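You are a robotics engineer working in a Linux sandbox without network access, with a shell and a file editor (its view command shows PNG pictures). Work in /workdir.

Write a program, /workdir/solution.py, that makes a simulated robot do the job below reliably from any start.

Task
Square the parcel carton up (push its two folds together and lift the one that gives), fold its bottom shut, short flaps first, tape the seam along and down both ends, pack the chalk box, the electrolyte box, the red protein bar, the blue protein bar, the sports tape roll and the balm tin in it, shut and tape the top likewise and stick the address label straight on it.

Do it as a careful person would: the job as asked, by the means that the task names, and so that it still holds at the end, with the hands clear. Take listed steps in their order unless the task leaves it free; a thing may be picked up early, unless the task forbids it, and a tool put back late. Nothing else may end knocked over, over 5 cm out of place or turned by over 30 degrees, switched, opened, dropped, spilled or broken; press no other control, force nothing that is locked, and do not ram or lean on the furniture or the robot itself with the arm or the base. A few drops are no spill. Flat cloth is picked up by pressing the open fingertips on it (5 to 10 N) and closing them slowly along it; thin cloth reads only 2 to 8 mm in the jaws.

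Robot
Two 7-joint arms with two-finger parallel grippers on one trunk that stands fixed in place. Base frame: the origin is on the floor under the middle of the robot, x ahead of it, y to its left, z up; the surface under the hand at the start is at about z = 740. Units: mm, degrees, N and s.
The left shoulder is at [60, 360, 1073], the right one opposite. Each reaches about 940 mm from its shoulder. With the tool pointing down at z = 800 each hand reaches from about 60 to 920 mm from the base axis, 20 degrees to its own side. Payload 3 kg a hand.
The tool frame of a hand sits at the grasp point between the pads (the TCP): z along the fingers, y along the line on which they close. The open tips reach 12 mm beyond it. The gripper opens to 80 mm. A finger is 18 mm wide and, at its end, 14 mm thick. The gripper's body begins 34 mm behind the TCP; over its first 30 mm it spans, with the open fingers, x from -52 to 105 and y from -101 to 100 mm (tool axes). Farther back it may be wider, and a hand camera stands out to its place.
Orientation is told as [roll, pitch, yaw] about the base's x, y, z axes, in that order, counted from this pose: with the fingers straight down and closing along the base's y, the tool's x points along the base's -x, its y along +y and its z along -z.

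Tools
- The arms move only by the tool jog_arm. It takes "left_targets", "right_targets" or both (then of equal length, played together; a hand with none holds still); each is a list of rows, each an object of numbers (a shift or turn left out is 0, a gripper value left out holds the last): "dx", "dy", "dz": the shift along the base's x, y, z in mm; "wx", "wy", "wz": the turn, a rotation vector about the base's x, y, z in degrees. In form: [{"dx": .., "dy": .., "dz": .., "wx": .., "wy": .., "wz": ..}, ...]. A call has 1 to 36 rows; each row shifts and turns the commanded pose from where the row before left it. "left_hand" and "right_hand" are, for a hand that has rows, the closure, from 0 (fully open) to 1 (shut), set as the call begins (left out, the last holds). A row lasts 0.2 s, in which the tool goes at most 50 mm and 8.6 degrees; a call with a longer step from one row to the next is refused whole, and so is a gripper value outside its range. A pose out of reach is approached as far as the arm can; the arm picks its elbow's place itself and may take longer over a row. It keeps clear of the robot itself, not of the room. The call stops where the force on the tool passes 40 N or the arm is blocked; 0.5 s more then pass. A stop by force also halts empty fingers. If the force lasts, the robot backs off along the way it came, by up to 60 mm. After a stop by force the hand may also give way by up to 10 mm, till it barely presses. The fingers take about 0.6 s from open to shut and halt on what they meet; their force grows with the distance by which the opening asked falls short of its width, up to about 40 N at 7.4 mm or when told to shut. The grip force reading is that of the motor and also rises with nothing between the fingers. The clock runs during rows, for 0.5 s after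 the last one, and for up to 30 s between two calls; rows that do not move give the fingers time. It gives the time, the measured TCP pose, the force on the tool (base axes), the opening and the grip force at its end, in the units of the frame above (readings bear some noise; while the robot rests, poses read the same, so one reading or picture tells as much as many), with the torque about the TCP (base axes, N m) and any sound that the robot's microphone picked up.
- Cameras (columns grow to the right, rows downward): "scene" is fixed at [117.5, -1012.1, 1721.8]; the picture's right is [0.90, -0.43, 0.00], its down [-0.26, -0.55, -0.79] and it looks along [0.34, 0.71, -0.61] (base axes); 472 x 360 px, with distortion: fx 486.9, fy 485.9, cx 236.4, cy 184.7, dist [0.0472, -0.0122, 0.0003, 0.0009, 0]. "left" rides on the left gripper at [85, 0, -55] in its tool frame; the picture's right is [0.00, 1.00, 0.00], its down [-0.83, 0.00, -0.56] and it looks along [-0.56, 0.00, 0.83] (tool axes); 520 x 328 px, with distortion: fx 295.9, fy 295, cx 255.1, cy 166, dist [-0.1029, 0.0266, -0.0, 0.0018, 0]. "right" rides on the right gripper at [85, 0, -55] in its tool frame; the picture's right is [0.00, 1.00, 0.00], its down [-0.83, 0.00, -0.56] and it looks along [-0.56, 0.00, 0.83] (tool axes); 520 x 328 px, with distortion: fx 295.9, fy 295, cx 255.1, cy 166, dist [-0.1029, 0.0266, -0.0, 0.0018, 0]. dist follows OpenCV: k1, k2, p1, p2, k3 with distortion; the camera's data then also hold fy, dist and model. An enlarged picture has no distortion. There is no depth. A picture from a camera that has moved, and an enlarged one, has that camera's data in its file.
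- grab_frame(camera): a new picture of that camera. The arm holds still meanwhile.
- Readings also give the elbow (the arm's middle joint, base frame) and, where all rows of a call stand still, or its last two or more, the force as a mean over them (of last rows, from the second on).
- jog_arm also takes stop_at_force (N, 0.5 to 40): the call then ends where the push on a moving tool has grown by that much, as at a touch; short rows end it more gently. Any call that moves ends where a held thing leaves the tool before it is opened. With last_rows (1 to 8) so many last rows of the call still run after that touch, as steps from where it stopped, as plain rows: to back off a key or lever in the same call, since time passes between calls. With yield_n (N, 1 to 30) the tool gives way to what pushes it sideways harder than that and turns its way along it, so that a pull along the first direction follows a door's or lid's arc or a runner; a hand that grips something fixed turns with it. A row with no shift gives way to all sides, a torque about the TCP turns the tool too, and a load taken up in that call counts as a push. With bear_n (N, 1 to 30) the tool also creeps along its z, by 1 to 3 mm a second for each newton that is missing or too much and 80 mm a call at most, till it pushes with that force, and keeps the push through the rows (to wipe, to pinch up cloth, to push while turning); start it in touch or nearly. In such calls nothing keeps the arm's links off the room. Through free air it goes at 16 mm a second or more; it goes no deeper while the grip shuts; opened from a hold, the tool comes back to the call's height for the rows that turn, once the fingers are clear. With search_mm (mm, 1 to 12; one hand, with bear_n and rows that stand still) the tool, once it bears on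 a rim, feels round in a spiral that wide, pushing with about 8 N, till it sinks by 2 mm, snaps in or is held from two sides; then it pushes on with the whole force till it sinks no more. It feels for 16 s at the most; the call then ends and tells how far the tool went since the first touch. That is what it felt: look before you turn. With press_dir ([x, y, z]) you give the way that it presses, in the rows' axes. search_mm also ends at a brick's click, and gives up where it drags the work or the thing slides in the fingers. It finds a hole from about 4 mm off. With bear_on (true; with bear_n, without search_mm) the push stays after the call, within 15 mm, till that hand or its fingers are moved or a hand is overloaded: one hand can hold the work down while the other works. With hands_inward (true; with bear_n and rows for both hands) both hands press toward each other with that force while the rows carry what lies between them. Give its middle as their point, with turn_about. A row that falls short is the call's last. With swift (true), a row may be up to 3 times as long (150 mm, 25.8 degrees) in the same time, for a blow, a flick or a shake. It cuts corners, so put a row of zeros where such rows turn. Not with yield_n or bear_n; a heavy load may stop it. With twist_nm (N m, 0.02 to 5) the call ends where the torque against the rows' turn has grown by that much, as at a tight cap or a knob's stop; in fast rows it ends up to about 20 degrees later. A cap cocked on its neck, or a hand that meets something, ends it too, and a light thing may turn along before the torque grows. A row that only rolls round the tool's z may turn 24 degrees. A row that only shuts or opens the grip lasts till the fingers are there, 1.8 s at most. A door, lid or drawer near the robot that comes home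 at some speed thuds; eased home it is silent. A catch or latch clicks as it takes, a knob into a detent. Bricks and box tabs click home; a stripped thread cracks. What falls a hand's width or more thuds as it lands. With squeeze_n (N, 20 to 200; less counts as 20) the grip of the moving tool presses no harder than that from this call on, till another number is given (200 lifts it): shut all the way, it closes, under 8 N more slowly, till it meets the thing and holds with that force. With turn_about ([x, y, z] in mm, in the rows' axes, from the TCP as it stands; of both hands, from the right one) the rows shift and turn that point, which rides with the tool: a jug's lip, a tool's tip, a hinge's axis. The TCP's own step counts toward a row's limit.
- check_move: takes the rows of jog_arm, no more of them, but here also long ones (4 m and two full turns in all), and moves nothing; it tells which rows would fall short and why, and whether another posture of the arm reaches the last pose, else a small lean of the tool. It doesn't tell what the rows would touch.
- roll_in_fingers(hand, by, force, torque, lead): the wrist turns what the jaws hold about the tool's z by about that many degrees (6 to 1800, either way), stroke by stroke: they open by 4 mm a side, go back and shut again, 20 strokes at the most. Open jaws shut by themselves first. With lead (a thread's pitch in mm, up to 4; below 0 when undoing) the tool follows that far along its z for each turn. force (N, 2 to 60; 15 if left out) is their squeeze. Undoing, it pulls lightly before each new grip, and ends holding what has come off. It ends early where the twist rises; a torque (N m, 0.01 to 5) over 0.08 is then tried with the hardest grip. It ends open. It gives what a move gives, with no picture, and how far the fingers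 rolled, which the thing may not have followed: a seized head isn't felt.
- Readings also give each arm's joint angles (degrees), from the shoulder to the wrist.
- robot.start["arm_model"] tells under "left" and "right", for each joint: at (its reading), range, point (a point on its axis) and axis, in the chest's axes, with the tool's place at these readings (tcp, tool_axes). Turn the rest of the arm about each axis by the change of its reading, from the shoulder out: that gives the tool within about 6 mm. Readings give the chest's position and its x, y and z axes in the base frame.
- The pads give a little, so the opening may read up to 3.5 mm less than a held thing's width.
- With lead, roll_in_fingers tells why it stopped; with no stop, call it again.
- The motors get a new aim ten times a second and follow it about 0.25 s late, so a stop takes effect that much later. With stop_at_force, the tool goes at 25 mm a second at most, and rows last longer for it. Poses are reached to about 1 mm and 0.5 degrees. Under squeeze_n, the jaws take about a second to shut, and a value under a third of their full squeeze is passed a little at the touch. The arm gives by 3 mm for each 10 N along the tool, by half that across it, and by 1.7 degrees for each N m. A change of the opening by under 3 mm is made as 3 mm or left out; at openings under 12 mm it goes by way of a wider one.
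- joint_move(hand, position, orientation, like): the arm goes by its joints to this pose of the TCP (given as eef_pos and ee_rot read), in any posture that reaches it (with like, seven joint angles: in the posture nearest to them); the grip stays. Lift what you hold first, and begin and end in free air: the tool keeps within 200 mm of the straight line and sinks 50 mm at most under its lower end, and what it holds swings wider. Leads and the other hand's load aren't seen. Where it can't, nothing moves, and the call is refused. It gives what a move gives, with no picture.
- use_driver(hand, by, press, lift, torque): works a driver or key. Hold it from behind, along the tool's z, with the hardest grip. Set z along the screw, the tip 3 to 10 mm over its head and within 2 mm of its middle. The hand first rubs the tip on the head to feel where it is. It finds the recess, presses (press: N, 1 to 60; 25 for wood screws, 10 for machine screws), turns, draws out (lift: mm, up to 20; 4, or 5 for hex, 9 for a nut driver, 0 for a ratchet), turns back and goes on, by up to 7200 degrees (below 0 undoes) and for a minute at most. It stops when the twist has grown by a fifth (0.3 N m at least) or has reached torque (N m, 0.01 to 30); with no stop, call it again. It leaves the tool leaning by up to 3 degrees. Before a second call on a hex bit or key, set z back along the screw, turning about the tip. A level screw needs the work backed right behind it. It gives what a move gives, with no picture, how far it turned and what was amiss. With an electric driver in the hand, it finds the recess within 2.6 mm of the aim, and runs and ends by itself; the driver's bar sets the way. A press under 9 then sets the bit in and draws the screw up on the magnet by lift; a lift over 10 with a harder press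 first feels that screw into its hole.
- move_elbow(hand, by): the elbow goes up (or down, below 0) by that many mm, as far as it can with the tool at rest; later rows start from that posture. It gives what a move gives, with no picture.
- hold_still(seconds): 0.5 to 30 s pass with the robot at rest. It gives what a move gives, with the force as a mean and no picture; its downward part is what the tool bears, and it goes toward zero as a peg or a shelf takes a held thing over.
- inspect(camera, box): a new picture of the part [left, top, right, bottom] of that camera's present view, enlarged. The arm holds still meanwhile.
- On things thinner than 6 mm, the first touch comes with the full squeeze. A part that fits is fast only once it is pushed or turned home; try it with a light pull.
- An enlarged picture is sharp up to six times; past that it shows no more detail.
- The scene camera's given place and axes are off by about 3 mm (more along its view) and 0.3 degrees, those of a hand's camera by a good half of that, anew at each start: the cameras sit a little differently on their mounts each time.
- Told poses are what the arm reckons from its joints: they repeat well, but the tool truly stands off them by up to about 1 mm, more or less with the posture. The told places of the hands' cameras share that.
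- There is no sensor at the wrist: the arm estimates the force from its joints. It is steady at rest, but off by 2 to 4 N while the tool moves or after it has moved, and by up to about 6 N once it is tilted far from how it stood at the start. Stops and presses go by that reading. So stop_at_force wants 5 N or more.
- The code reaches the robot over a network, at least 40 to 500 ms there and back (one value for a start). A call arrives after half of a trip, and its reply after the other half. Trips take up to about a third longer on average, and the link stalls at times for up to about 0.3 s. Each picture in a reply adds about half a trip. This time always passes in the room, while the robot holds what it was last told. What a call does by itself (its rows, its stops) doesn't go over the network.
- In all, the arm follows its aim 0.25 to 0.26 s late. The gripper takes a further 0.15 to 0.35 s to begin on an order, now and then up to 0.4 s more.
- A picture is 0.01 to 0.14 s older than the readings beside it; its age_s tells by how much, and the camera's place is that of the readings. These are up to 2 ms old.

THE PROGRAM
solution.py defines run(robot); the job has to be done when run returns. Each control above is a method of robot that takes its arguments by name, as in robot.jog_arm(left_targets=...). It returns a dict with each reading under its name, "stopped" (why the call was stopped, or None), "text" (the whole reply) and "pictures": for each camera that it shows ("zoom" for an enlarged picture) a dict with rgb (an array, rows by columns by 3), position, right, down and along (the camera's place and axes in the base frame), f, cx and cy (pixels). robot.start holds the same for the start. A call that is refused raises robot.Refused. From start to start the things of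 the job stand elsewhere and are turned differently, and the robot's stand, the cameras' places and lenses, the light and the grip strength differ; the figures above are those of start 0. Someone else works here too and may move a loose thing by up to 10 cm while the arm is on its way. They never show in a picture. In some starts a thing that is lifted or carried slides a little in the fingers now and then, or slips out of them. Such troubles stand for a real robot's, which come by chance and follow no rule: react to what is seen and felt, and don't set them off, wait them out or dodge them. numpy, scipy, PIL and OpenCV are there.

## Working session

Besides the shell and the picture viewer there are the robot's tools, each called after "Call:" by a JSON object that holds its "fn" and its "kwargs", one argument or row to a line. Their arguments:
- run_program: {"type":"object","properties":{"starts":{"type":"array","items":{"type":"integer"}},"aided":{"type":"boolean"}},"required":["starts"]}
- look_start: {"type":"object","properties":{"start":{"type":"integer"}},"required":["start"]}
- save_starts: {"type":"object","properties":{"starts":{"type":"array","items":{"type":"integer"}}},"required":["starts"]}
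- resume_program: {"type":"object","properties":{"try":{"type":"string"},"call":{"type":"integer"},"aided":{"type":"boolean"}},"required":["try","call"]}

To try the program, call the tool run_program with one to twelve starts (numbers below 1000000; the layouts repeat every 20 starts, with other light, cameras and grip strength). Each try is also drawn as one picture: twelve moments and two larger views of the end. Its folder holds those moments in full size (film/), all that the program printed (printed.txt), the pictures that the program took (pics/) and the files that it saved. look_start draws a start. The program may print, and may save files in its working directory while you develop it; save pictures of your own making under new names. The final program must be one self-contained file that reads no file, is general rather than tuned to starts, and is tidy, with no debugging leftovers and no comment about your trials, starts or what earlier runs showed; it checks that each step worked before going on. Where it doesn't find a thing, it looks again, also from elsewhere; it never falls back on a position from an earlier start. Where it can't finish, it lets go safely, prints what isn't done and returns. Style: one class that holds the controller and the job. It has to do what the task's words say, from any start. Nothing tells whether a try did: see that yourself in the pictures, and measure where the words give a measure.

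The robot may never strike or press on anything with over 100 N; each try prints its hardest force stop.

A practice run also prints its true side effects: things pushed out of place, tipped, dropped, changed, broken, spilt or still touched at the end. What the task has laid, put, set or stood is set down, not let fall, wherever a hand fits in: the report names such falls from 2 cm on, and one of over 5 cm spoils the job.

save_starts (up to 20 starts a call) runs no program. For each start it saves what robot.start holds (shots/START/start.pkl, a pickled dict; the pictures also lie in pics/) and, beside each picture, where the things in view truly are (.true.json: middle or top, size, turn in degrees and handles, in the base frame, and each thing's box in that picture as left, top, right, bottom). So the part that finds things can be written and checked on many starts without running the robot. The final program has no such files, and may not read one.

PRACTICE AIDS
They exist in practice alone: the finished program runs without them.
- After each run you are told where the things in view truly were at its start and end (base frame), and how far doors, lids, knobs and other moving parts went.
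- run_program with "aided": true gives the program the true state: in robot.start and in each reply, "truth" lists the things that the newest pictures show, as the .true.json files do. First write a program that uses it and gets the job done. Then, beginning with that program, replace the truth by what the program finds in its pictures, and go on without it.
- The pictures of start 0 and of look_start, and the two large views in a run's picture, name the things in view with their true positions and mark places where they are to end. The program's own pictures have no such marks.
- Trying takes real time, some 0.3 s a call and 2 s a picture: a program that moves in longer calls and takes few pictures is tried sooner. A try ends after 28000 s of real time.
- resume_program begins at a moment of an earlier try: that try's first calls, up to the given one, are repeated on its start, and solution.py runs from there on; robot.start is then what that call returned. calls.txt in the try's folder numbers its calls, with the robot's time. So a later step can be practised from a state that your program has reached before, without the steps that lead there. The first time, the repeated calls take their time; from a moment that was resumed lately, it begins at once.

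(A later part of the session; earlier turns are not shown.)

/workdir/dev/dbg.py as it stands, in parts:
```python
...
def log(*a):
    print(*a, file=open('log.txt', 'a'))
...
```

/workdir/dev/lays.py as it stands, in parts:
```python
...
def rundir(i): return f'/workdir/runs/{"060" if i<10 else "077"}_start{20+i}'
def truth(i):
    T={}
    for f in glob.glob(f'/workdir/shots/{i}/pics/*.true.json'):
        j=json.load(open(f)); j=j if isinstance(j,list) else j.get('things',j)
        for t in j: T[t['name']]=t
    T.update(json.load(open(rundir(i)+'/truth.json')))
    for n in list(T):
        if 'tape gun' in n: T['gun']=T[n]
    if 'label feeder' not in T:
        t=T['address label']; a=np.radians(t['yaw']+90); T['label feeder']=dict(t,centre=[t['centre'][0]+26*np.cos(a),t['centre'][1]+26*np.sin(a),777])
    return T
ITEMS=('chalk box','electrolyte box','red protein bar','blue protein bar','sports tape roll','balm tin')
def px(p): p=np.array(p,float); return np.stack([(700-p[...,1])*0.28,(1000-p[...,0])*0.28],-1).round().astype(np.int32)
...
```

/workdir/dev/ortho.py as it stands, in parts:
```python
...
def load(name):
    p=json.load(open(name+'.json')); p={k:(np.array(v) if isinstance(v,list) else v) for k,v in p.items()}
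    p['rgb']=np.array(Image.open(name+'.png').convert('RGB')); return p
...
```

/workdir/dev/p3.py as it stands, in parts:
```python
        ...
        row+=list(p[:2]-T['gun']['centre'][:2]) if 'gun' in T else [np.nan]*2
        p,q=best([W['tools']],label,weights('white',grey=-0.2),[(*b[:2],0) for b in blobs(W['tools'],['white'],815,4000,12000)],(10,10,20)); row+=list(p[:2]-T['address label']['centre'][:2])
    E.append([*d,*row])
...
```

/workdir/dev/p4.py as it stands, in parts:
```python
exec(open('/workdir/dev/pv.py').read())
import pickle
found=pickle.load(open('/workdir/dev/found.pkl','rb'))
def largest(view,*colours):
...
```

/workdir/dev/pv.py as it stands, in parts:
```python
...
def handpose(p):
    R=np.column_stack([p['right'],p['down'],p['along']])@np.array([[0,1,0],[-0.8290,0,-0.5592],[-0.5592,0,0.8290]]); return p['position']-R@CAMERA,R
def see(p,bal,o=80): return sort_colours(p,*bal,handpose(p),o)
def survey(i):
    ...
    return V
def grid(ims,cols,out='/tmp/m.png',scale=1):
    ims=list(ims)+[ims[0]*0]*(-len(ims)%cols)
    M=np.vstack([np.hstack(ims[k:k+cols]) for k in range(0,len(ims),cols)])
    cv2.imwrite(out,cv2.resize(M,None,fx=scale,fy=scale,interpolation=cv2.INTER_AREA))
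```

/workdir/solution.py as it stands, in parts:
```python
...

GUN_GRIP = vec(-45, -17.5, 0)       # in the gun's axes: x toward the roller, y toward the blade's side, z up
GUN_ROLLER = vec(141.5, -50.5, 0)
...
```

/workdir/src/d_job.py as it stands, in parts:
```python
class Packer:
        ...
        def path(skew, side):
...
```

View /tmp/m.png

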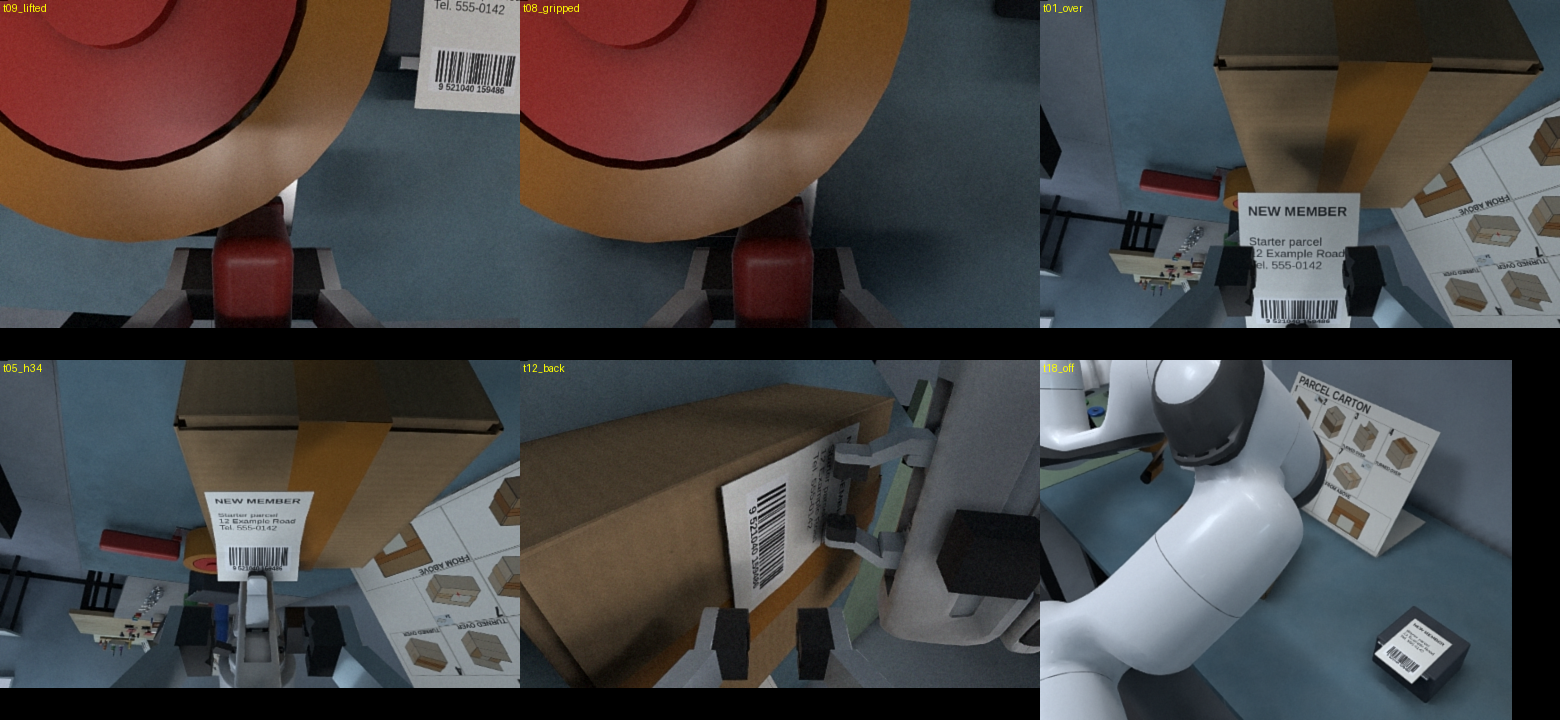

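```bash
cd /workdir && mkdir -p old && cp -r src old/src7 && cat > src/a_head.py <<'EOF'
"""Erects, packs, tapes and labels a parcel carton with two arms.

Lengths are in mm, angles in degrees. A hand's pose is (place of the TCP, tool axes); a thing's pose is (x, y, yaw).
At the carton, s runs along its seam to the robot's left, and far runs across the seam, away from the robot.
"""
from collections import namedtuple
from functools import partial

import cv2
import numpy as np
from scipy.optimize import minimize
from scipy.spatial.transform import Rotation

HANDS = ("left", "right")
X, Y, Z = np.eye(3)
DOWN = np.diag([-1.0, 1.0, -1.0])   # the tool's axes at roll = pitch = yaw = 0
CAMERA = np.array([85.0, 0, -55])   # in the tool's axes
TABLE = 740.0

Arm = namedtuple("Arm", "at low high points axes tcp tool")
View = namedtuple("View", "colour eye lens")
Thing = namedtuple("Thing", "shape weights patch starts bodies")
Item = namedtuple("Item", "length width height colour side floor middle reach tilt")


class Trouble(Exception):
    """A step did not work."""


# ---- geometry ----

def vec(*a):
    return np.array(a, float)


def unit(v):
    return np.asarray(v, float) / np.linalg.norm(v)


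def sin(deg):
    return np.sin(np.radians(deg))


def cos(deg):
    return np.cos(np.radians(deg))


def level(deg):
    """The horizontal direction with this heading."""
    return vec(cos(deg), sin(deg), 0)


def heading(v):
    return float(np.degrees(np.arctan2(v[1], v[0])))


def wrap(deg, period=360):
    return (deg + period / 2) % period - period / 2


def rot(axis, deg):
    return Rotation.from_rotvec(unit(axis) * deg, degrees=True).as_matrix()


def frame(z, y):
    """Axes with this z, and y as near to the given one as may be."""
    z = unit(z)
    y = unit(y - z * (y @ z))
    return np.column_stack([np.cross(y, z), y, z])


def lean(toward, deg, camera_behind=True):
    """Fingers down, tips leaning toward a direction, jaws closing level; the camera ahead or behind."""
    y = np.cross(Z, toward)
    return frame(toward * sin(deg) - Z * cos(deg), y if camera_behind else -y)


def viewpoint(target, toward, slant, distance):
    """The hand's pose in which its camera looks at a target, slanting so many degrees from plumb toward a direction."""
    tool = lean(toward, slant - 34)
    return target - (toward * sin(slant) - Z * cos(slant)) * distance - tool @ CAMERA, tool


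def touching(spot, outward, tool):
    """The pose in which the foremost corner of the shut fingers lies on a spot of a face."""
    corner = vec(9, 14, 12) * np.clip(-tool.T @ outward / 0.15, -1, 1)
    return spot - tool @ vec(corner[0], corner[1], 12), tool


def between(a, b, step, turn):
    """How many steps lead from pose a to pose b."""
    angle = np.degrees(Rotation.from_matrix(b[1] @ a[1].T).magnitude())
    return max(1, int(np.ceil(np.linalg.norm(b[0] - a[0]) / step)), int(np.ceil(angle / turn)))


def blend(a, b, n):
    """n poses that lead evenly from a to b."""
    turn = Rotation.from_matrix(b[1] @ a[1].T).as_rotvec()
    return [(a[0] + (b[0] - a[0]) * k, Rotation.from_rotvec(turn * k).as_matrix() @ a[1])
            for k in np.arange(1, n + 1) / n]


def shifted(pose, by):
    return pose[0] + by, pose[1]


def placed(points, pose):
    """Points given in a thing's own axes, when it stands on the table at a pose."""
    c, s = cos(pose[2]), sin(pose[2])
    return np.asarray(points) @ [[c, s, 0], [-s, c, 0], [0, 0, 1]] + (*pose[:2], TABLE)


def block(length, width, low, high, at=(0, 0)):
    return np.array([[at[0] + i * length / 2, at[1] + j * width / 2, z]
                     for z in (low, high) for i in (-1, 1) for j in (-1, 1)], float)


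def disc(diameter, low, high, at=(0, 0)):
    return np.array([level(a) * diameter / 2 + (*at, z) for z in (low, high) for a in range(0, 360, 20)])


def distance(points, bodies, pose):
    """How far points keep from a thing, whose bodies are (x, y, half length, half width, rounding, height, taper)."""
    x, y, z = np.moveaxis((points - (*pose[:2], TABLE)) @ rot(Z, pose[2]), -1, 0)
    gaps = []
    for u, v, length, width, rounding, height, taper in bodies:
        a, b = abs(x - u) - length + taper * z, abs(y - v) - width
        beside = np.hypot(a.clip(0), b.clip(0)) + np.maximum(a, b).clip(None, 0) - rounding
        gaps.append(np.maximum(beside, z - height))
    return np.min(gaps, axis=0)

EOF
cat > src/b_arm.py <<'EOF'

# ---- the arms: each function works on many postures at once ----

def hull(opening):
    """Points on the outside of a hand, in the tool's axes."""
    return np.vstack([block(18, opening + 28, 12, 12), block(20, opening + 50, -20, -20),
                      *[block(50, width, -100, -37) for width in (204, 140, 70)], block(26, 36, -80, -44, (-39, 0)),
                      block(25, 25, -77, -53, (92, 0)), disc(100, -150, -150)[:18:2], disc(140, -230, -230)[:18:2]])


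def read_arm(model, chest):
    return Arm(np.radians(model["at"]), *np.radians(model["range"]).T, np.array(model["point"]) + chest,
               np.array([unit(a) for a in model["axis"]]), np.array(model["tcp"]) + chest,
               Rotation.from_matrix(np.array(model["tool_axes"]).T).as_matrix())


def forward(arm, q):
    """The TCP, the tool's axes, and a point on and the direction of each joint's axis."""
    R, shift = np.tile(np.eye(3), (len(q), 1, 1)), np.zeros((len(q), 3))
    points, axes = [], []
    for k in range(7):
        points.append(R @ arm.points[k] + shift)
        axes.append(R @ arm.axes[k])
        turn = Rotation.from_rotvec(np.outer(q[:, k] - arm.at[k], arm.axes[k])).as_matrix()
        shift = shift + np.einsum("nij,nj->ni", R, arm.points[k] - turn @ arm.points[k])
        R = R @ turn
    return R @ arm.tcp + shift, R @ arm.tool, np.stack(points, 1), np.stack(axes, 1)


def skeleton(arm, q):
    """Points about 55 mm under the arm's skin, from the base to the hand."""
    tcp, R, points, axes = forward(arm, q)
    back, across = R[:, :, 2], R[:, :, 1]
    knots = [points[:, 0] - 300 * Z, points[:, 0], points[:, 3], points[:, 4] + 40 * axes[:, 5], tcp - 240 * back,
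             tcp - 70 * back, tcp - 70 * back + 55 * across, tcp - 70 * back - 55 * across]
    return np.stack([a + (b - a) * k for a, b in zip(knots, knots[1:]) for k in (0.25, 0.5, 0.75, 1)], 1)


def solve(arm, pose, q, rounds, other):
    """Postures near q for the pose, and the room they leave to the joint limits and to both arms."""
    for k in range(rounds + 1):
        tcp, R, points, axes = forward(arm, q)
        miss = np.hstack([(pose[0] - tcp) / 300, Rotation.from_matrix(pose[1] @ R.transpose(0, 2, 1)).as_rotvec()])
        if k == rounds:
            break
        J = np.concatenate([np.cross(axes, tcp[:, None] - points) / 300, axes], 2).transpose(0, 2, 1)
        inverse = J.transpose(0, 2, 1) @ np.linalg.inv(J @ J.transpose(0, 2, 1) + 1e-3 * np.eye(6))
        dq = (inverse @ miss[..., None])[..., 0]
        if k < rounds - 3:
            away = np.exp((arm.low - q) / 0.3) - np.exp((q - arm.high) / 0.3)
            dq += 0.1 * ((np.eye(7) - inverse @ J) @ away[..., None])[..., 0]
        dq *= np.minimum(1, 0.4 / np.maximum(1e-9, abs(dq).max(1)))[:, None]
        q = np.clip(q + dq, arm.low, arm.high)
    room = np.degrees(np.minimum(q - arm.low, arm.high - q)).min(1)
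    room -= np.maximum(0, 300 * np.linalg.norm(miss, axis=1) - 2)
    own = skeleton(arm, q)
    apart = np.linalg.norm(own[:, 8:, None] - other, axis=3).min((1, 2))
    folded = np.linalg.norm(own[:, 11:, None] - own[:, None, :4], axis=3).min((1, 2))
    elbow_up = points[:, 3, 2] - points[:, 0, 2]
    return q, np.min([room, (apart - 120) / 2, (folded - 120) / 2, elbow_up / 2], axis=0)


def best_posture(arm, path, near, other, keep):
    """The room that the best posture leaves along a path, and that posture at its first pose.

    With keep, only postures of the same kind as near are tried.
    """
    seeds = np.random.default_rng(0).uniform(0.6 * arm.low, 0.6 * arm.high, (24, 7))
    seeds[:, :3] = seeds[:, :3] * 0.6 + vec(0, 0.5, 0)
    if keep:
        seeds = near + 0.2 * seeds[:8]
    first, room = solve(arm, path[0], np.vstack([near, seeds]), 30, other)
    q = first
    for a, b in zip(path, path[1:]):
        for pose in blend(a, b, between(a, b, 80, 20)):
            q, now = solve(arm, pose, q, 6, other)
            room = np.minimum(room, now)
    best = np.argmax(np.minimum(room, 35) - 2 * abs(first - near)[:, :5].sum(1) - 20 * (first[:, 1] < -0.8))
    return room[best], first[best]

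EOF
cat > src/c_see.py <<'EOF'

# ---- seeing ----

TINTS = {   # log(red / green) and log(blue / green), once the camera's cast is taken out
    "table": [(-0.22, 0.115), (-0.29, 0.14)],
    "grey": [(0, 0)],
    "card": [(0.19, -0.275), (0.25, -0.4)],
    "red": [(0.3, 0), (0.6, 0), (1, -0.05)],
    "green": [(-0.25, -0.2), (-0.5, -0.35), (-0.8, -0.6)],
    "blue": [(-0.25, 0.3), (-0.45, 0.48), (-0.75, 0.58)],
    "purple": [(0.2, 0.3), (0.28, 0.6)],
    "yellow": [(0.12, -0.6), (0.17, -0.9), (0.2, -1.4)],
    "orange": [(0.35, -0.6), (0.42, -0.85)],
    "white": [], "black": [], "hidden": []}
COLOURS = list(TINTS)
FINGER = [block(25, 21, -12, 13, (0, 7)), np.vstack([block(25, 18, -12, 0, (0, 10)), block(28, 28, -40, -25, (0, 18))])]


def tints(picture):
    """A picture's lens, and the tint and the lightness of each pixel once it is freed of distortion."""
    K = np.array([[picture["f"], 0, picture["cx"]], [0, picture["fy"], picture["cy"]], [0, 0, 1]])
    rgb = cv2.undistort(picture["rgb"], K, np.array(picture["dist"]))
    logs = np.log(cv2.GaussianBlur(rgb.astype(np.float32), (0, 0), 0.9) + 4)
    return K, logs[..., ::2] - logs[..., 1:2], logs[..., 1]


def rise(profile):
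    """Where a profile rises most steeply."""
    slope = np.gradient(profile)
    around = np.argmax(slope[3:-3]) + np.arange(7)
    return np.average(around, weights=slope[around].clip(0) ** 2 + 1e-9)


def calibrate(pictures):
    """A hand camera's colour cast, the table's lightness in it, and how far it sits off its given place.

    The pictures show the table, and the wide open fingers, whose dark tips tell where the camera sits.
    """
    lenses, tint, light = map(np.array, zip(*map(tints, pictures)))
    table = (tint[..., 0] < -0.1) & (tint[..., 1] > -0.05)
    (f, _, cx), (_, _, cy) = lenses[0][:2]
    mean = np.exp(light).mean(0)

    def span(centre, a, b):
        return slice(int(centre + f * a), int(centre + f * b))

    rows, left, right = span(cy, 0.23, 0.345), span(cx, -0.44, -0.31), span(cx, 0.31, 0.45)
    top = rows.start + np.mean([rise(-mean[rows, span(cx, a, a + 0.05)].mean(1)) for a in (-0.5, 0.45)])
    profile = mean[span(top, 0.065, 0.1)].mean(0)
    left, right = left.start + rise(profile[left]), right.start + rise(-profile[right])
    depth = 75.8 * f / (right - left)
    off = vec((cx - (left + right) / 2) * depth / f, 26.9 - (top - cy) * (depth - 3) / f, 100 - depth)
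    return np.median(tint[table], axis=0) - TINTS["table"][0], np.median(light[table]), off * (abs(off).max() < 6)


def sort_colours(picture, calibration, hand, opening):
    """A view: the picture of a hand at a pose, with each pixel sorted under one of the colours."""
    cast, lightness, off = calibration
    K, tint, light = tints(picture)
    kinds, samples = zip(*[(k, t) for k, name in enumerate(COLOURS) for t in TINTS[name]])
    colour = np.array(kinds, np.uint8)[((tint[:, :, None] - cast - samples) ** 2).sum(3).argmin(2)]
    grey = colour == COLOURS.index("grey")
    colour[grey & (light > lightness + 0.3)] = COLOURS.index("white")
    colour[(grey & (light < lightness - 0.6)) | (light < lightness - 1.5)] = COLOURS.index("black")
    axes = np.array([picture["right"], picture["down"], picture["along"]])
    view = View(colour, picture["position"] + off @ axes, K @ axes)
    for side in (1, -1):
        for part in FINGER:
            outline = project(view, hand[0] + ((part + Y * opening / 2) * (1, side, 1)) @ hand[1].T)
            cv2.fillConvexPoly(colour, cv2.convexHull(outline.astype(np.int32)), COLOURS.index("hidden"))
    return view


def carried(view, now, then):
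    """A hand's view, as if the hand and what it holds were still at an earlier pose."""
    turn = then[1] @ now[1].T
    return View(view.colour, then[0] + turn @ (view.eye - now[0]), view.lens @ turn.T)


def project(view, points):
    p = (points - view.eye) @ view.lens.T
    return p[..., :2] / np.maximum(p[..., 2:], 5)


def ground(view, pixels, height):
    """Where the rays of these pixels meet the level at a height over the table."""
    rays = np.c_[pixels, np.ones(len(pixels))] @ np.linalg.inv(view.lens).T
    return view.eye + rays * (TABLE + height - view.eye[2]) / np.minimum(rays[:, 2:], -0.05)


def shows(view, *colours):
    return np.isin(view.colour, [COLOURS.index(c) for c in colours])


def patches(view, colours, height, least, most):
    """The places, at a height, of the largest patches in these colours whose area in square mm lies in a range."""
    mask = cv2.morphologyEx(shows(view, *colours).astype(np.uint8), cv2.MORPH_OPEN, np.ones((3, 3)))
    stats, middles = cv2.connectedComponentsWithStats(mask)[2:]
    places = ground(view, middles[1:], height)
    areas = stats[1:, 4] * abs(np.cross(*[ground(view, middles[1:] + d, height) - places for d in np.eye(2)])[:, 2])
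    return [places[k] for k in np.argsort(-areas) if least < areas[k] < most][:8]


def silhouette(view, parts, pose):
    """A window of a view around convex parts at a pose, and how far they cover each pixel in it, up to 255."""
    outlines = [project(view, placed(part, pose)) for part in parts]
    points, size = np.vstack(outlines), view.colour.shape[::-1]
    low = np.clip(points.min(0) - 8, 0, np.subtract(size, 1)).astype(int)
    high = np.clip(points.max(0) + 9, low + 1, size).astype(int)
    cover = np.zeros((high - low)[::-1], np.uint8)
    for outline in outlines:
        cv2.fillConvexPoly(cover, cv2.convexHull(((outline - low) * 16).astype(np.int32)), 255, cv2.LINE_AA, 4)
    return np.s_[low[1]:high[1], low[0]:high[0]], cover


def share(view, parts, pose, *colours):
    """How much of what is seen of convex parts at a pose shows these colours."""
    window, cover = silhouette(view, parts, pose)
    seen = (cover > 127) & ~shows(view, "hidden")[window]
    return shows(view, *colours)[window][seen].sum() / (seen.sum() + 20)


def fit(views, thing, guess):
    """Moves a thing's silhouette from a guess to where it covers its colours best.

    Gives the quality of the match, up to 1, and the pose; what follows the yaw in it are the shape's arguments.
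    """
    values = np.array([thing.weights[c] for c in COLOURS], np.float32)
    evidence = [cv2.GaussianBlur(values[view.colour], (0, 0), 1) for view in views]

    def cost(pose):
        parts = thing.shape(*pose[3:])
        found = [silhouette(view, parts, pose) for view in views]
        return abs(pose - guess).sum() - sum((e[w] * cover).sum() for e, (w, cover) in zip(evidence, found)) / 255

    pose = np.array(guess, float)
    for size in (12, -6, 3, -1.5):
        simplex = pose + size * np.vstack([0 * pose, np.eye(len(pose))])
        pose = minimize(cost, pose, method="Nelder-Mead",
                        options=dict(initial_simplex=simplex, xatol=abs(size) / 12, fatol=np.inf)).x
    right = wrong = table = around = 0
    for view, e in zip(views, evidence):
        window, cover = silhouette(view, thing.shape(*pose[3:]), pose)
        inside = cover > 127
        ring = (cv2.dilate(cover, np.ones((15, 15))) > 127) & (cv2.dilate(cover, np.ones((3, 3))) < 128)
        right += e[window][inside].clip(0).sum()
        wrong += -e[window][inside].clip(None, 0).sum() + e[window][ring].clip(0).sum()
    return right / (right + wrong + 40), pose


# ---- the things ----

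ON_LEGS, UPRIGHT = 189, 105         # the height of the carton's upper hinges: on its open top flaps, or on its bottom
GUN_GRIP = vec(-45, -17.5, 29)      # in the gun's axes: x toward the roller, y toward the blade's side
GUN_ROLLER = vec(141.5, -50.5, 29)
GUN_TOOL = rot(Y, -24) @ np.diag([1.0, -1.0, -1.0])
GUN_HULL = np.vstack([disc(116, 0, 58, (35, 8.5))[::3], block(26, 26, 0, 56, GUN_ROLLER[:2]), [(-155, -17, 29)]])
BRACE_POSTURE = (-30, 42, 65, 105, -3, 68, -116)
TAPE_POSTURE = (-86, 58, 98, 131, -112, 16, 70)
PARK_POSTURE = (0, -10, 0, 115, 0, 60, 0)

# The items go on two piles, one on each side of the seam: floor is the height that one lies at, middle and reach
# are how far its middle and the TCP are off the seam, and tilt is how far the fingers lean toward the near wall.
ITEMS = {
    "chalk box": Item(70, 50, 34, "white", 1, 4, 46, 25, 0),
    "electrolyte box": Item(82, 46, 26, "green", -1, 4, 38, 38, 12),
    "red protein bar": Item(90, 32, 19, "red", -1, 30, 36, 37, 12),
    "blue protein bar": Item(90, 32, 19, "blue", -1, 49, 36, 37, 12),
    "sports tape roll": Item(52, 52, 25, "purple", 1, 38, 40, 36, 10),
    "balm tin": Item(52, 52, 22, "yellow", 1, 63, 40, 38, 12)}


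def weights(rest, **given):
    """How much each colour speaks for a thing."""
    return {**dict.fromkeys(COLOURS, rest), "table": -1, "hidden": 0, **given}


def tube(slant, height):
    """The four walls of the carton, sheared to a slant and standing on end."""
    corners = [121.5 * i * X + 87.5 * j * level(slant) for i, j in ((1, 1), (1, -1), (-1, -1), (-1, 1))]
    return [np.array([a, b, a + Z * height, b + Z * height]) for a, b in zip(corners, corners[1:] + corners[:1])]


def lying_tube(slant):
    return [wall[:, [0, 2, 1]] + (0, -135.5, 1.5 + 87.5 * sin(slant)) for wall in tube(slant, 271)]


def flap(top, outward, angle):
    """The flap on the side with this heading, folded in by an angle."""
    reach, width = (121.5, 170) if outward % 180 == 0 else (87, 240)
    out, side = level(outward), level(outward + 90)
    return np.array([out * reach + side * k * width / 2 + Z * (top - 2) + r * (Z * cos(angle) - out * sin(angle))
                     for k in (-1, 1) for r in (0, 85)])


def open_carton(top, *angles):
    """The walls, with the near and the far flap and, if there are four angles, the left and the right one."""
    return [block(246, 177, 0, top - 2)] + [flap(top, *both) for both in zip((90, 270, 0, 180), angles)]


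def carton(shape, starts, length, width, height):
    return Thing(shape, weights(-0.2, card=1, orange=0.3, yellow=0), (["card"], height / 2, 15000, 1e6), starts,
                 [(0, 0, length / 2, width / 2, 0, height, 0)])


def item(it):
    round_one = it.length == it.width
    parts = [disc(it.length, 0, it.height) if round_one else block(it.length, it.width, 0, it.height)]
    plain = dict.fromkeys(("white", "grey", "black"), 1 if it.colour == "white" else 0)
    return Thing(lambda: parts, weights(-0.5, **{**plain, it.colour: 1}),
                 (list(plain) if it.colour == "white" else [it.colour], it.height / 2, 400, 12000),
                 [(0, 0, yaw) for yaw in ((0,) if round_one else (0, 60, 120))],
                 [(0, 0, it.length / 2, it.width / 2, 0, it.height, 0)])


FLAT = carton(lambda: [block(410, 101, 0, 9), block(404, 271, 0, 9)], [(0, 0, -90)], 410, 271, 12)
LYING_TUBE = carton(lying_tube, [(0, 0, -90, 45)], 370, 271, 150)
STANDING_TUBE = carton(partial(tube, height=271), [(0, 0, 115, 50), (0, 0, 115, 90)], 330, 180, 271)
ON_ITS_SIDE = carton(lambda: [block(246, 189, 0, 177)], [(0, 0, -70)], 246, 189, 177)
OPEN = {top: carton(partial(open_carton, top), [(0, 0, 115, 0, 0, 0, 0)], 246, 177, top + 84)
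        for top in (ON_LEGS, UPRIGHT)}
HALF_OPEN = {top: thing._replace(starts=[(0, 0, 115, 0, 0)]) for top, thing in OPEN.items()}
SHUT = {top: carton(lambda top=top: [block(246, 177, 0, top)], [(0, 0, 115)], 246, 177, top) for top in OPEN}
THINGS = {
    "carton": FLAT,
    "tape gun": Thing(lambda: [disc(75, 53, 54, (35, 8.5)), block(130, 21, 12, 46, (-87, -17.5))],
                      weights(-0.5, red=1), (["red"], 53, 3000, 9000), [(-35, -8, 0)],
                      [(-88, -17.5, 65, 11, 0, 46, 0), (35, 8.5, 0, 0, 55, 56, 0), (135, -42, 8, 8, 12, 55, 0)]),
    "label": Thing(lambda: [block(114, 76, 75, 75)], weights(-1, white=1, grey=-0.1), (["white"], 75, 3000, 12000),
                   [(0, 0, 0)], [(26, 0, 59, 60, 0, 75, 0), (0, 0, 57, 38, 0, 75, 0)]),
    "leaflet": Thing(lambda: [np.vstack([block(0, 420, 0, 0, (-96, 0)), block(0, 420, 265, 265)])],
                     weights(0, white=1, card=0.5, orange=0.5), (["white"], 0, 15000, 1e6), [(0, 0, 0)],
                     [(0, 0, 96, 210, 0, 265, 0.36)]),
    **{name: item(it) for name, it in ITEMS.items()}}

EOF
sed -i 's/    right = wrong = table = around = 0/    right = wrong = 0/' src/c_see.py
python3 - <<'EOF'
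s=open('/workdir/dev/pv.py').read()
a=s.index("def see(p,bal"); b=s.index("def grid")
s=s[:a]+'''def see(p,cal,o=80): return sort_colours(p,cal,handpose(p),o)
def survey(i):
    P={n:load(rundir(i)+'/'+n) for n in ('items','tools','flat')+(('back',) if i>=10 else ())}
    cl,cr=calibrate([P['items']]),calibrate([p for n,p in P.items() if n!='items'])
    return {n:see(p,cl if n=='items' else cr) for n,p in P.items()}
'''+s[b:]
open('/workdir/dev/pv.py','w').write(s)
EOF
cat > dev/p5.py <<'EOF'
exec(open('/workdir/dev/pv.py').read())
import pickle
found=pickle.load(open('/workdir/dev/found.pkl','rb'))
for i in range(20):
    T=truth(i); V=survey(i); t0=time.time(); s=f'{i:2d}'
    for name,thing in THINGS.items():
        R=sorted([fit([v],thing,np.r_[p[:2]+st[:2],st[2:]]) for v in V.values() for p in patches(v,*thing.patch) for st in thing.starts],key=lambda r:-r[0])
        if not R: s+=' | none'; continue
        q,p=R[0]; q2=max([r[0] for r in R if np.hypot(*(r[1]-p)[:2])>40],default=0)
        t=T.get({'tape gun':'gun','label':'address label'}.get(name,name))
        if name=='leaflet': found[i]['leaflet']=p
        if name in ITEMS or name=='leaflet':
            per=180 if name=='leaflet' or ITEMS[name].length>52 else 1e-3
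            e=(*(p[:2]-t['centre'][:2]),wrap(p[2]-t['yaw']-90*(name=='leaflet'),per)) if t else p
            s+=' |%3.0f%3.0f%3.0f %.2f %.1f'%(*e,q,q2)
        else: s+=' %.2f/%.1f'%(q,q2)
    print(s,'%.0fs'%(time.time()-t0))
pickle.dump(found,open('/workdir/dev/found.pkl','wb'))
EOF
python3 dev/p5.py
```

```text
 0 1.00/0.0 0.97/0.4 0.97/0.9 | none |  3 -1  1 0.93 0.9 |  0  3  0 0.96 0.7 |  0 -0  0 0.94 0.8 | -0  5  1 0.87 0.0 |  2  1 -0 0.87 0.0 |  4  1  0 0.92 0.0 1s
 1 1.00/0.0 0.98/0.3 0.98/0.9 | none |  0  2  1 0.94 0.9 |-38-1028 28 0.96 0.9 | -1 -3  0 0.95 0.9 | -1  1  1 0.88 0.7 | -1 -1  0 0.88 0.0 | -0 -1  0 0.92 0.0 1s
 2 1.00/0.0 0.97/0.3 0.98/0.0 | none | -2 -0 -1 0.93 0.9 |  2  3 -1 0.95 0.9 | -2 -0 -0 0.95 0.8 | -1 -0 -1 0.90 0.9 | -2  1  0 0.85 0.0 | -1  0 -0 0.93 0.0 1s
 3 1.00/0.0 0.97/0.3 0.98/0.8 |-237 34 11 0.83 0.0 | -2 -2 -1 0.94 0.9 |265-1005 21 0.96 0.9 | -2  0 -1 0.95 0.9 |  0  1  0 0.91 0.7 |  0  7  0 0.90 0.0 | -1 -1 -0 0.93 0.0 1s
 4 1.00/0.0 0.98/0.5 0.97/0.9 |  1-24  0 0.99 0.0 | -1  1  0 0.94 0.9 | -7-1205 24 0.94 0.9 | -3 -4  0 0.95 0.9 |193426 49 0.88 0.8 | -1 -1 -0 0.85 0.0 | -2  8 -0 0.93 0.0 1s
 5 1.00/0.0 0.97/0.0 0.98/0.9 | none | -2 -2 -0 0.94 0.9 | -2 -2 -0 0.94 0.8 |  0 -1  0 0.95 0.8 |-57583 40 0.89 0.9 |  0  5  0 0.87 0.0 | -0 -1  0 0.90 0.0 1s
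 6 1.00/0.0 0.98/0.7 0.97/0.8 |  1-23  0 1.00 0.0 |  0  1  0 0.90 0.8 |-21-1218 37 0.95 0.9 | -2 -1  0 0.91 0.9 |112628-78 0.86 0.8 | -1  2  0 0.87 0.0 | -2 12  0 0.79 0.0 1s
 7 1.00/0.8 0.98/0.8 0.97/0.0 |788 82  0 0.99 0.7 |  1  1  2 0.95 0.9 | -0  1  1 0.96 0.8 |  2 -4 -1 0.94 0.8 | -1 -1  1 0.79 0.6 |  1  2 -0 0.89 0.0 |  1 -0 -0 0.94 0.0 1s
 8 1.00/0.0 0.97/0.3 0.98/0.0 | none | -3 -1 -1 0.93 0.7 | -4 -2  0 0.93 0.8 | -2 -3  0 0.93 0.8 |-172678 21 0.90 0.9 | -4 -2 -0 0.85 0.0 | -0  2  0 0.91 0.0 1s
 9 1.00/0.8 0.97/0.8 0.97/0.9 |  1 -1  0 0.99 0.9 |  1 -1  1 0.94 0.9 | -4 -2  1 0.94 0.8 | -3 -5 -0 0.94 0.9 |  0 -3  1 0.89 0.6 | -4 -2  0 0.85 0.0 | -2 -2  0 0.93 0.0 1s
10 1.00/0.0 0.97/0.7 0.98/0.9 |960-79  0 0.99 0.0 |  1  1  1 0.95 0.9 | 36-1059 71 0.96 0.9 |  0 -3  1 0.96 0.9 | -0 -4  0 0.91 0.8 | -0  1 -0 0.88 0.0 |  1  0  0 0.91 0.0 2s
11 1.00/0.0 0.98/0.4 0.98/0.9 |908-73  5 1.00 0.0 |  2  1 -1 0.95 0.9 |  1  1 -0 0.94 0.9 |  1 -2  1 0.96 0.9 | 39-871 14 0.88 0.8 | -2 -2  0 0.88 0.0 | -1 -2 -0 0.93 0.0 1s
12 1.00/0.0 0.97/0.0 0.98/0.9 |987-91  3 0.99 0.0 | -2 -1 -0 0.94 0.8 | -0  3  0 0.95 0.9 | -2  1  1 0.93 0.8 | -1 -0  0 0.90 0.9 | -2  0  0 0.87 0.0 |  5 -2  0 0.91 0.0 2s
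13 1.00/0.0 0.98/0.6 0.97/0.9 |  4-17 -0 1.00 0.0 | -0 -2 -0 0.97 0.8 |  1  1  1 0.95 0.9 | -2-595  6 0.96 0.9 |  4  1 -4 0.87 0.9 | -1 -2 -0 0.86 0.0 | -4  7 -0 0.91 0.0 2s
14 1.00/0.0 0.97/0.7 0.99/0.8 |  3  1 -0 1.00 0.0 |461-359-55 0.93 0.9 |  1  1  0 0.94 0.7 | -5 -2  0 0.94 0.8 |  1 -1 -1 0.86 0.0 | -3  1 -0 0.86 0.0 | -2  2  0 0.92 0.0 1s
15 1.00/0.0 0.97/0.6 0.97/0.8 |983-105  0 1.00 0.0 |  4  2  1 0.96 0.9 |131-1089-72 0.96 0.9 |  2 -3  1 0.94 0.9 |  0  2  2 0.91 0.6 |  0  0  0 0.88 0.0 |  1  9  0 0.94 0.0 1s
16 1.00/0.0 0.98/0.5 0.97/0.9 |  7 -2  0 1.00 0.0 | -3 -2 -0 0.96 0.9 |  2 -1  1 0.95 0.9 |  1 -3 -0 0.94 0.9 |-44455  4 0.88 0.9 | -3 -2  0 0.88 0.0 | -1 -2  0 0.94 0.0 2s
17 1.00/0.0 0.97/0.5 0.99/0.9 |  5  1  0 0.99 0.0 |  1  2 -2 0.94 0.9 |  1  2 -3 0.95 0.8 | -1  0  0 0.93 0.9 | -2 -0  1 0.74 0.0 |  1  0 -0 0.87 0.0 |  1  1 -0 0.93 0.0 1s
18 1.00/0.0 0.97/0.5 0.98/0.9 |935-73 -1 1.00 0.0 |  1  4  0 0.95 0.9 |-24-1150-50 0.96 0.9 | -0  3  1 0.95 0.9 |  3  4 -5 0.86 0.7 |  0  5  0 0.88 0.0 |  1  1 -0 0.92 0.0 1s
19 1.00/0.0 0.98/0.6 0.98/0.9 |  4 -4 -0 0.99 1.0 |  1 -2 -0 0.93 0.9 | -1 -1 -0 0.91 0.9 |311-1116 58 0.94 0.9 |-36470-62 0.88 0.9 | -2 -1 -0 0.84 0.0 | -0 -0  0 0.93 0.0 2s
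```

```bash
cd /workdir && python3 - <<'EOF'
s=open('src/c_see.py').read()
a=s.index("# ---- the things ----")
s=s[:a]+'''def search(view, thing):
    """All matches of a thing in a view, as fit gives them; a small thing must be in full view and lie on the table."""
    matches = []
    for place in patches(view, *thing.patch):
        for start in thing.starts:
            quality, pose = fit([view], thing, np.r_[place[:2] + start[:2], start[2:]])
            if thing.patch[3] < 20000:
                rim = [part * 1.1 + np.sign(part) * (12, 12, 0) for part in thing.shape()]
                points = project(view, placed(np.vstack(thing.shape()), pose))
                whole = points.min() > 0 and (points < view.colour.shape[::-1]).all()
                window, cover = silhouette(view, thing.shape(), pose)
                around = (cover < 128) & ~shows(view, "hidden")[window]
                quality *= whole * (shows(view, "hidden")[window][cover > 127].sum() < 0.2 * (cover > 127).sum())
                quality *= min(1, shows(view, "table", "card")[window][around].sum() / (around.sum() + 1) / thing.ground)
            matches.append((quality, pose))
    return matches


'''+s[a:]
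s=s.replace("                rim = [part * 1.1 + np.sign(part) * (12, 12, 0) for part in thing.shape()]\n","")
s=s.replace("            if thing.patch[3] < 20000:","            if thing.ground:")
s=s.replace("[(0, 0, length / 2, width / 2, 0, height, 0)])","[(0, 0, length / 2, width / 2, 0, height, 0)], 0)")
s=s.replace("[(0, 0, it.length / 2, it.width / 2, 0, it.height, 0)])","[(0, 0, it.length / 2, it.width / 2, 0, it.height, 0)], 0.6)")
s=s.replace("(135, -42, 8, 8, 12, 55, 0)]),","(135, -42, 8, 8, 12, 55, 0)], 0.2),")
s=s.replace("(0, 0, 57, 38, 0, 75, 0)]),","(0, 0, 57, 38, 0, 75, 0)], 0.05),")
s=s.replace("[(0, 0, 96, 210, 0, 265, 0.36)]),","[(0, 0, 96, 215, 0, 265, 0.36)], 0),")
open('src/c_see.py','w').write(s)
s=open('src/a_head.py').read()
s=s.replace('"shape weights patch starts bodies"','"shape weights patch starts bodies ground"')
open('src/a_head.py','w').write(s)
s=open('dev/p5.py').read()
s=s.replace("[fit([v],thing,np.r_[p[:2]+st[:2],st[2:]]) for v in V.values() for p in patches(v,*thing.patch) for st in thing.starts]","[m for v in V.values() for m in search(v,thing)]")
open('dev/p5.py','w').write(s)
EOF
python3 dev/p5.py
```

```text
 0 1.00/0.0 0.97/0.4 0.97/0.0 | none |  3 -1  1 0.93 0.5 |  0  3  0 0.96 0.1 |  0 -0  0 0.94 0.8 | -0  1 -0 0.83 0.0 |  2  1 -0 0.87 0.0 |  4  1  0 0.92 0.0 1s
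 1 1.00/0.0 0.98/0.0 0.98/0.0 | none |  0  2  1 0.94 0.7 | -1 -1 -1 0.93 0.0 | -1 -3  0 0.95 0.8 | -1  1  1 0.88 0.1 | -1 -1  0 0.88 0.0 | -0 -1  0 0.92 0.0 1s
 2 1.00/0.0 0.97/0.0 0.98/0.0 | none | -2 -0 -1 0.93 0.4 | -2  0 -0 0.93 0.0 | -2 -0 -0 0.95 0.8 | -2  1  1 0.70 0.0 | -2  1  0 0.85 0.0 | -1  0 -0 0.93 0.0 1s
 3 1.00/0.0 0.97/0.0 0.98/0.0 |-237 34 11 0.83 0.0 | -2 -2 -1 0.94 0.6 |  0  4 -1 0.95 0.0 | -2  0 -1 0.95 0.8 |  0  1  0 0.91 0.1 | -2 -2  0 0.84 0.0 | -1 -1 -0 0.93 0.0 1s
 4 1.00/0.0 0.96/0.0 0.97/0.0 |  1-24  0 0.99 0.0 | -1  1  0 0.94 0.9 | -1  0 -0 0.91 0.0 | -3 -4  0 0.95 0.8 | -3 -2 -0 0.83 0.0 | -1 -1 -0 0.85 0.0 | -1  1 -0 0.93 0.0 1s
 5 1.00/0.0 0.97/0.0 0.98/0.0 | none | -2 -2 -0 0.94 0.4 | -2 -2 -0 0.94 0.0 |  0 -1  0 0.95 0.8 | -3 -2  1 0.80 0.0 | -3 -1 -0 0.85 0.0 | -0 -1  0 0.90 0.0 1s
 6 1.00/0.0 0.00/0.0 0.97/0.0 |  1-23  0 1.00 0.0 | 76-253-20 0.71 0.7 | -1  0  1 0.93 0.0 | 32-707-69 0.88 0.6 | -4 -0 -0 0.84 0.0 | -1  2  0 0.87 0.0 |  1  0  0 0.53 0.0 1s
 7 1.00/0.8 0.97/0.0 0.97/0.0 |788 82  0 0.99 0.7 |  1  1  2 0.95 0.6 |  0 -2  0 0.93 0.0 | 70-705 36 0.82 0.4 | -1 -1  1 0.79 0.0 |  1 -1 -0 0.85 0.0 |  1 -0 -0 0.94 0.0 1s
 8 1.00/0.0 0.97/0.3 0.98/0.0 | none | -3 -1 -1 0.93 0.4 | -4 -2  0 0.93 0.0 | -2 -3  0 0.93 0.8 | -6  1 -1 0.78 0.0 | -4 -2 -0 0.85 0.0 | -0  2  0 0.91 0.0 1s
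 9 1.00/0.8 0.00/0.0 0.97/0.9 |  1 -1  0 0.99 0.9 | -2 -3  0 0.94 0.7 | -4 -2  1 0.94 0.1 | 31-663 60 0.87 0.6 |  0 -3  1 0.89 0.1 | -4 -2  0 0.85 0.0 | -2 -2  0 0.93 0.0 1s
10 1.00/0.0 0.97/0.0 0.98/0.5 |960-79  0 0.99 0.0 |  0 -0 -0 0.95 0.4 | -1 -0 -0 0.94 0.0 | -2 -1  1 0.92 0.8 | -0 -4  0 0.91 0.0 | -2  0 -0 0.84 0.0 |  1  0  0 0.91 0.0 2s
11 1.00/0.0 0.98/0.0 0.98/0.0 |908-73  5 1.00 0.0 |  2  1 -1 0.95 0.8 |  1  1 -0 0.94 0.0 |  1 -2  1 0.96 0.8 | -1  4  0 0.78 0.1 | -2 -2  0 0.88 0.0 | -1 -2 -0 0.93 0.0 2s
12 1.00/0.0 0.97/0.0 0.98/0.4 |987-91  3 0.99 0.0 | -2 -1 -0 0.94 0.5 | -0  3  0 0.95 0.2 | -2  1  1 0.93 0.8 | -1 -0  0 0.90 0.0 | -2  0  0 0.87 0.0 |  5 -2  0 0.00 0.0 2s
13 1.00/0.0 0.98/0.0 0.97/0.0 |  4-17 -0 1.00 0.0 | -0 -2 -0 0.97 0.8 |  1  1  1 0.95 0.0 |  2 -1  1 0.91 0.8 | -3 -1  0 0.86 0.0 | -1 -2 -0 0.86 0.0 | -5 -2  0 0.00 0.0 2s
14 1.00/0.0 0.97/0.4 0.97/0.0 |  3  1 -0 1.00 0.0 |469-161-51 0.88 0.5 |  1  1  0 0.94 0.1 | -5 -2  0 0.94 0.8 | -2 -2 -0 0.85 0.0 | -3  1 -0 0.86 0.0 | -2  2  0 0.92 0.0 2s
15 1.00/0.0 0.97/0.0 0.97/0.0 |983-105  0 1.00 0.0 |  4 -0  1 0.94 0.4 |  2 -1 -0 0.94 0.0 |  2 -3  1 0.94 0.9 | -4 -2  0 0.86 0.1 |  0  0  0 0.88 0.0 |  2 -1 -0 0.70 0.0 2s
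16 1.00/0.0 0.96/0.0 0.97/0.7 |  7 -2  0 1.00 0.0 | -3 -2 -0 0.96 0.8 |  2 -1  1 0.95 0.0 |  1 -3 -0 0.94 0.8 | -4 -0 -0 0.84 0.0 | -3 -2  0 0.88 0.0 | -1 -2  0 0.94 0.0 2s
17 1.00/0.0 0.97/0.0 0.99/0.9 |  5  1  0 0.99 0.0 |  1  2 -2 0.94 0.8 | -1 -0  0 0.93 0.1 | -1  0  0 0.93 0.9 | -2 -0  1 0.74 0.0 |  1  0 -0 0.87 0.0 |  1  1 -0 0.93 0.0 2s
18 1.00/0.0 0.97/0.0 0.98/0.0 |935-73 -1 1.00 0.0 |  1  4  0 0.95 0.7 |  1  5  1 0.94 0.0 |  0  1  1 0.93 0.9 | -0 -4  0 0.77 0.1 |  0  5  0 0.88 0.0 |  1  1 -0 0.92 0.0 2s
19 1.00/0.0 0.98/0.0 0.98/0.0 |  4 -4 -0 0.99 1.0 |  1 -2 -0 0.93 0.8 | -1 -1 -0 0.91 0.0 | -0 -3  1 0.93 0.9 | -4 -2 -1 0.87 0.1 | -2 -1 -0 0.84 0.0 | -0 -0  0 0.93 0.0 2s
```

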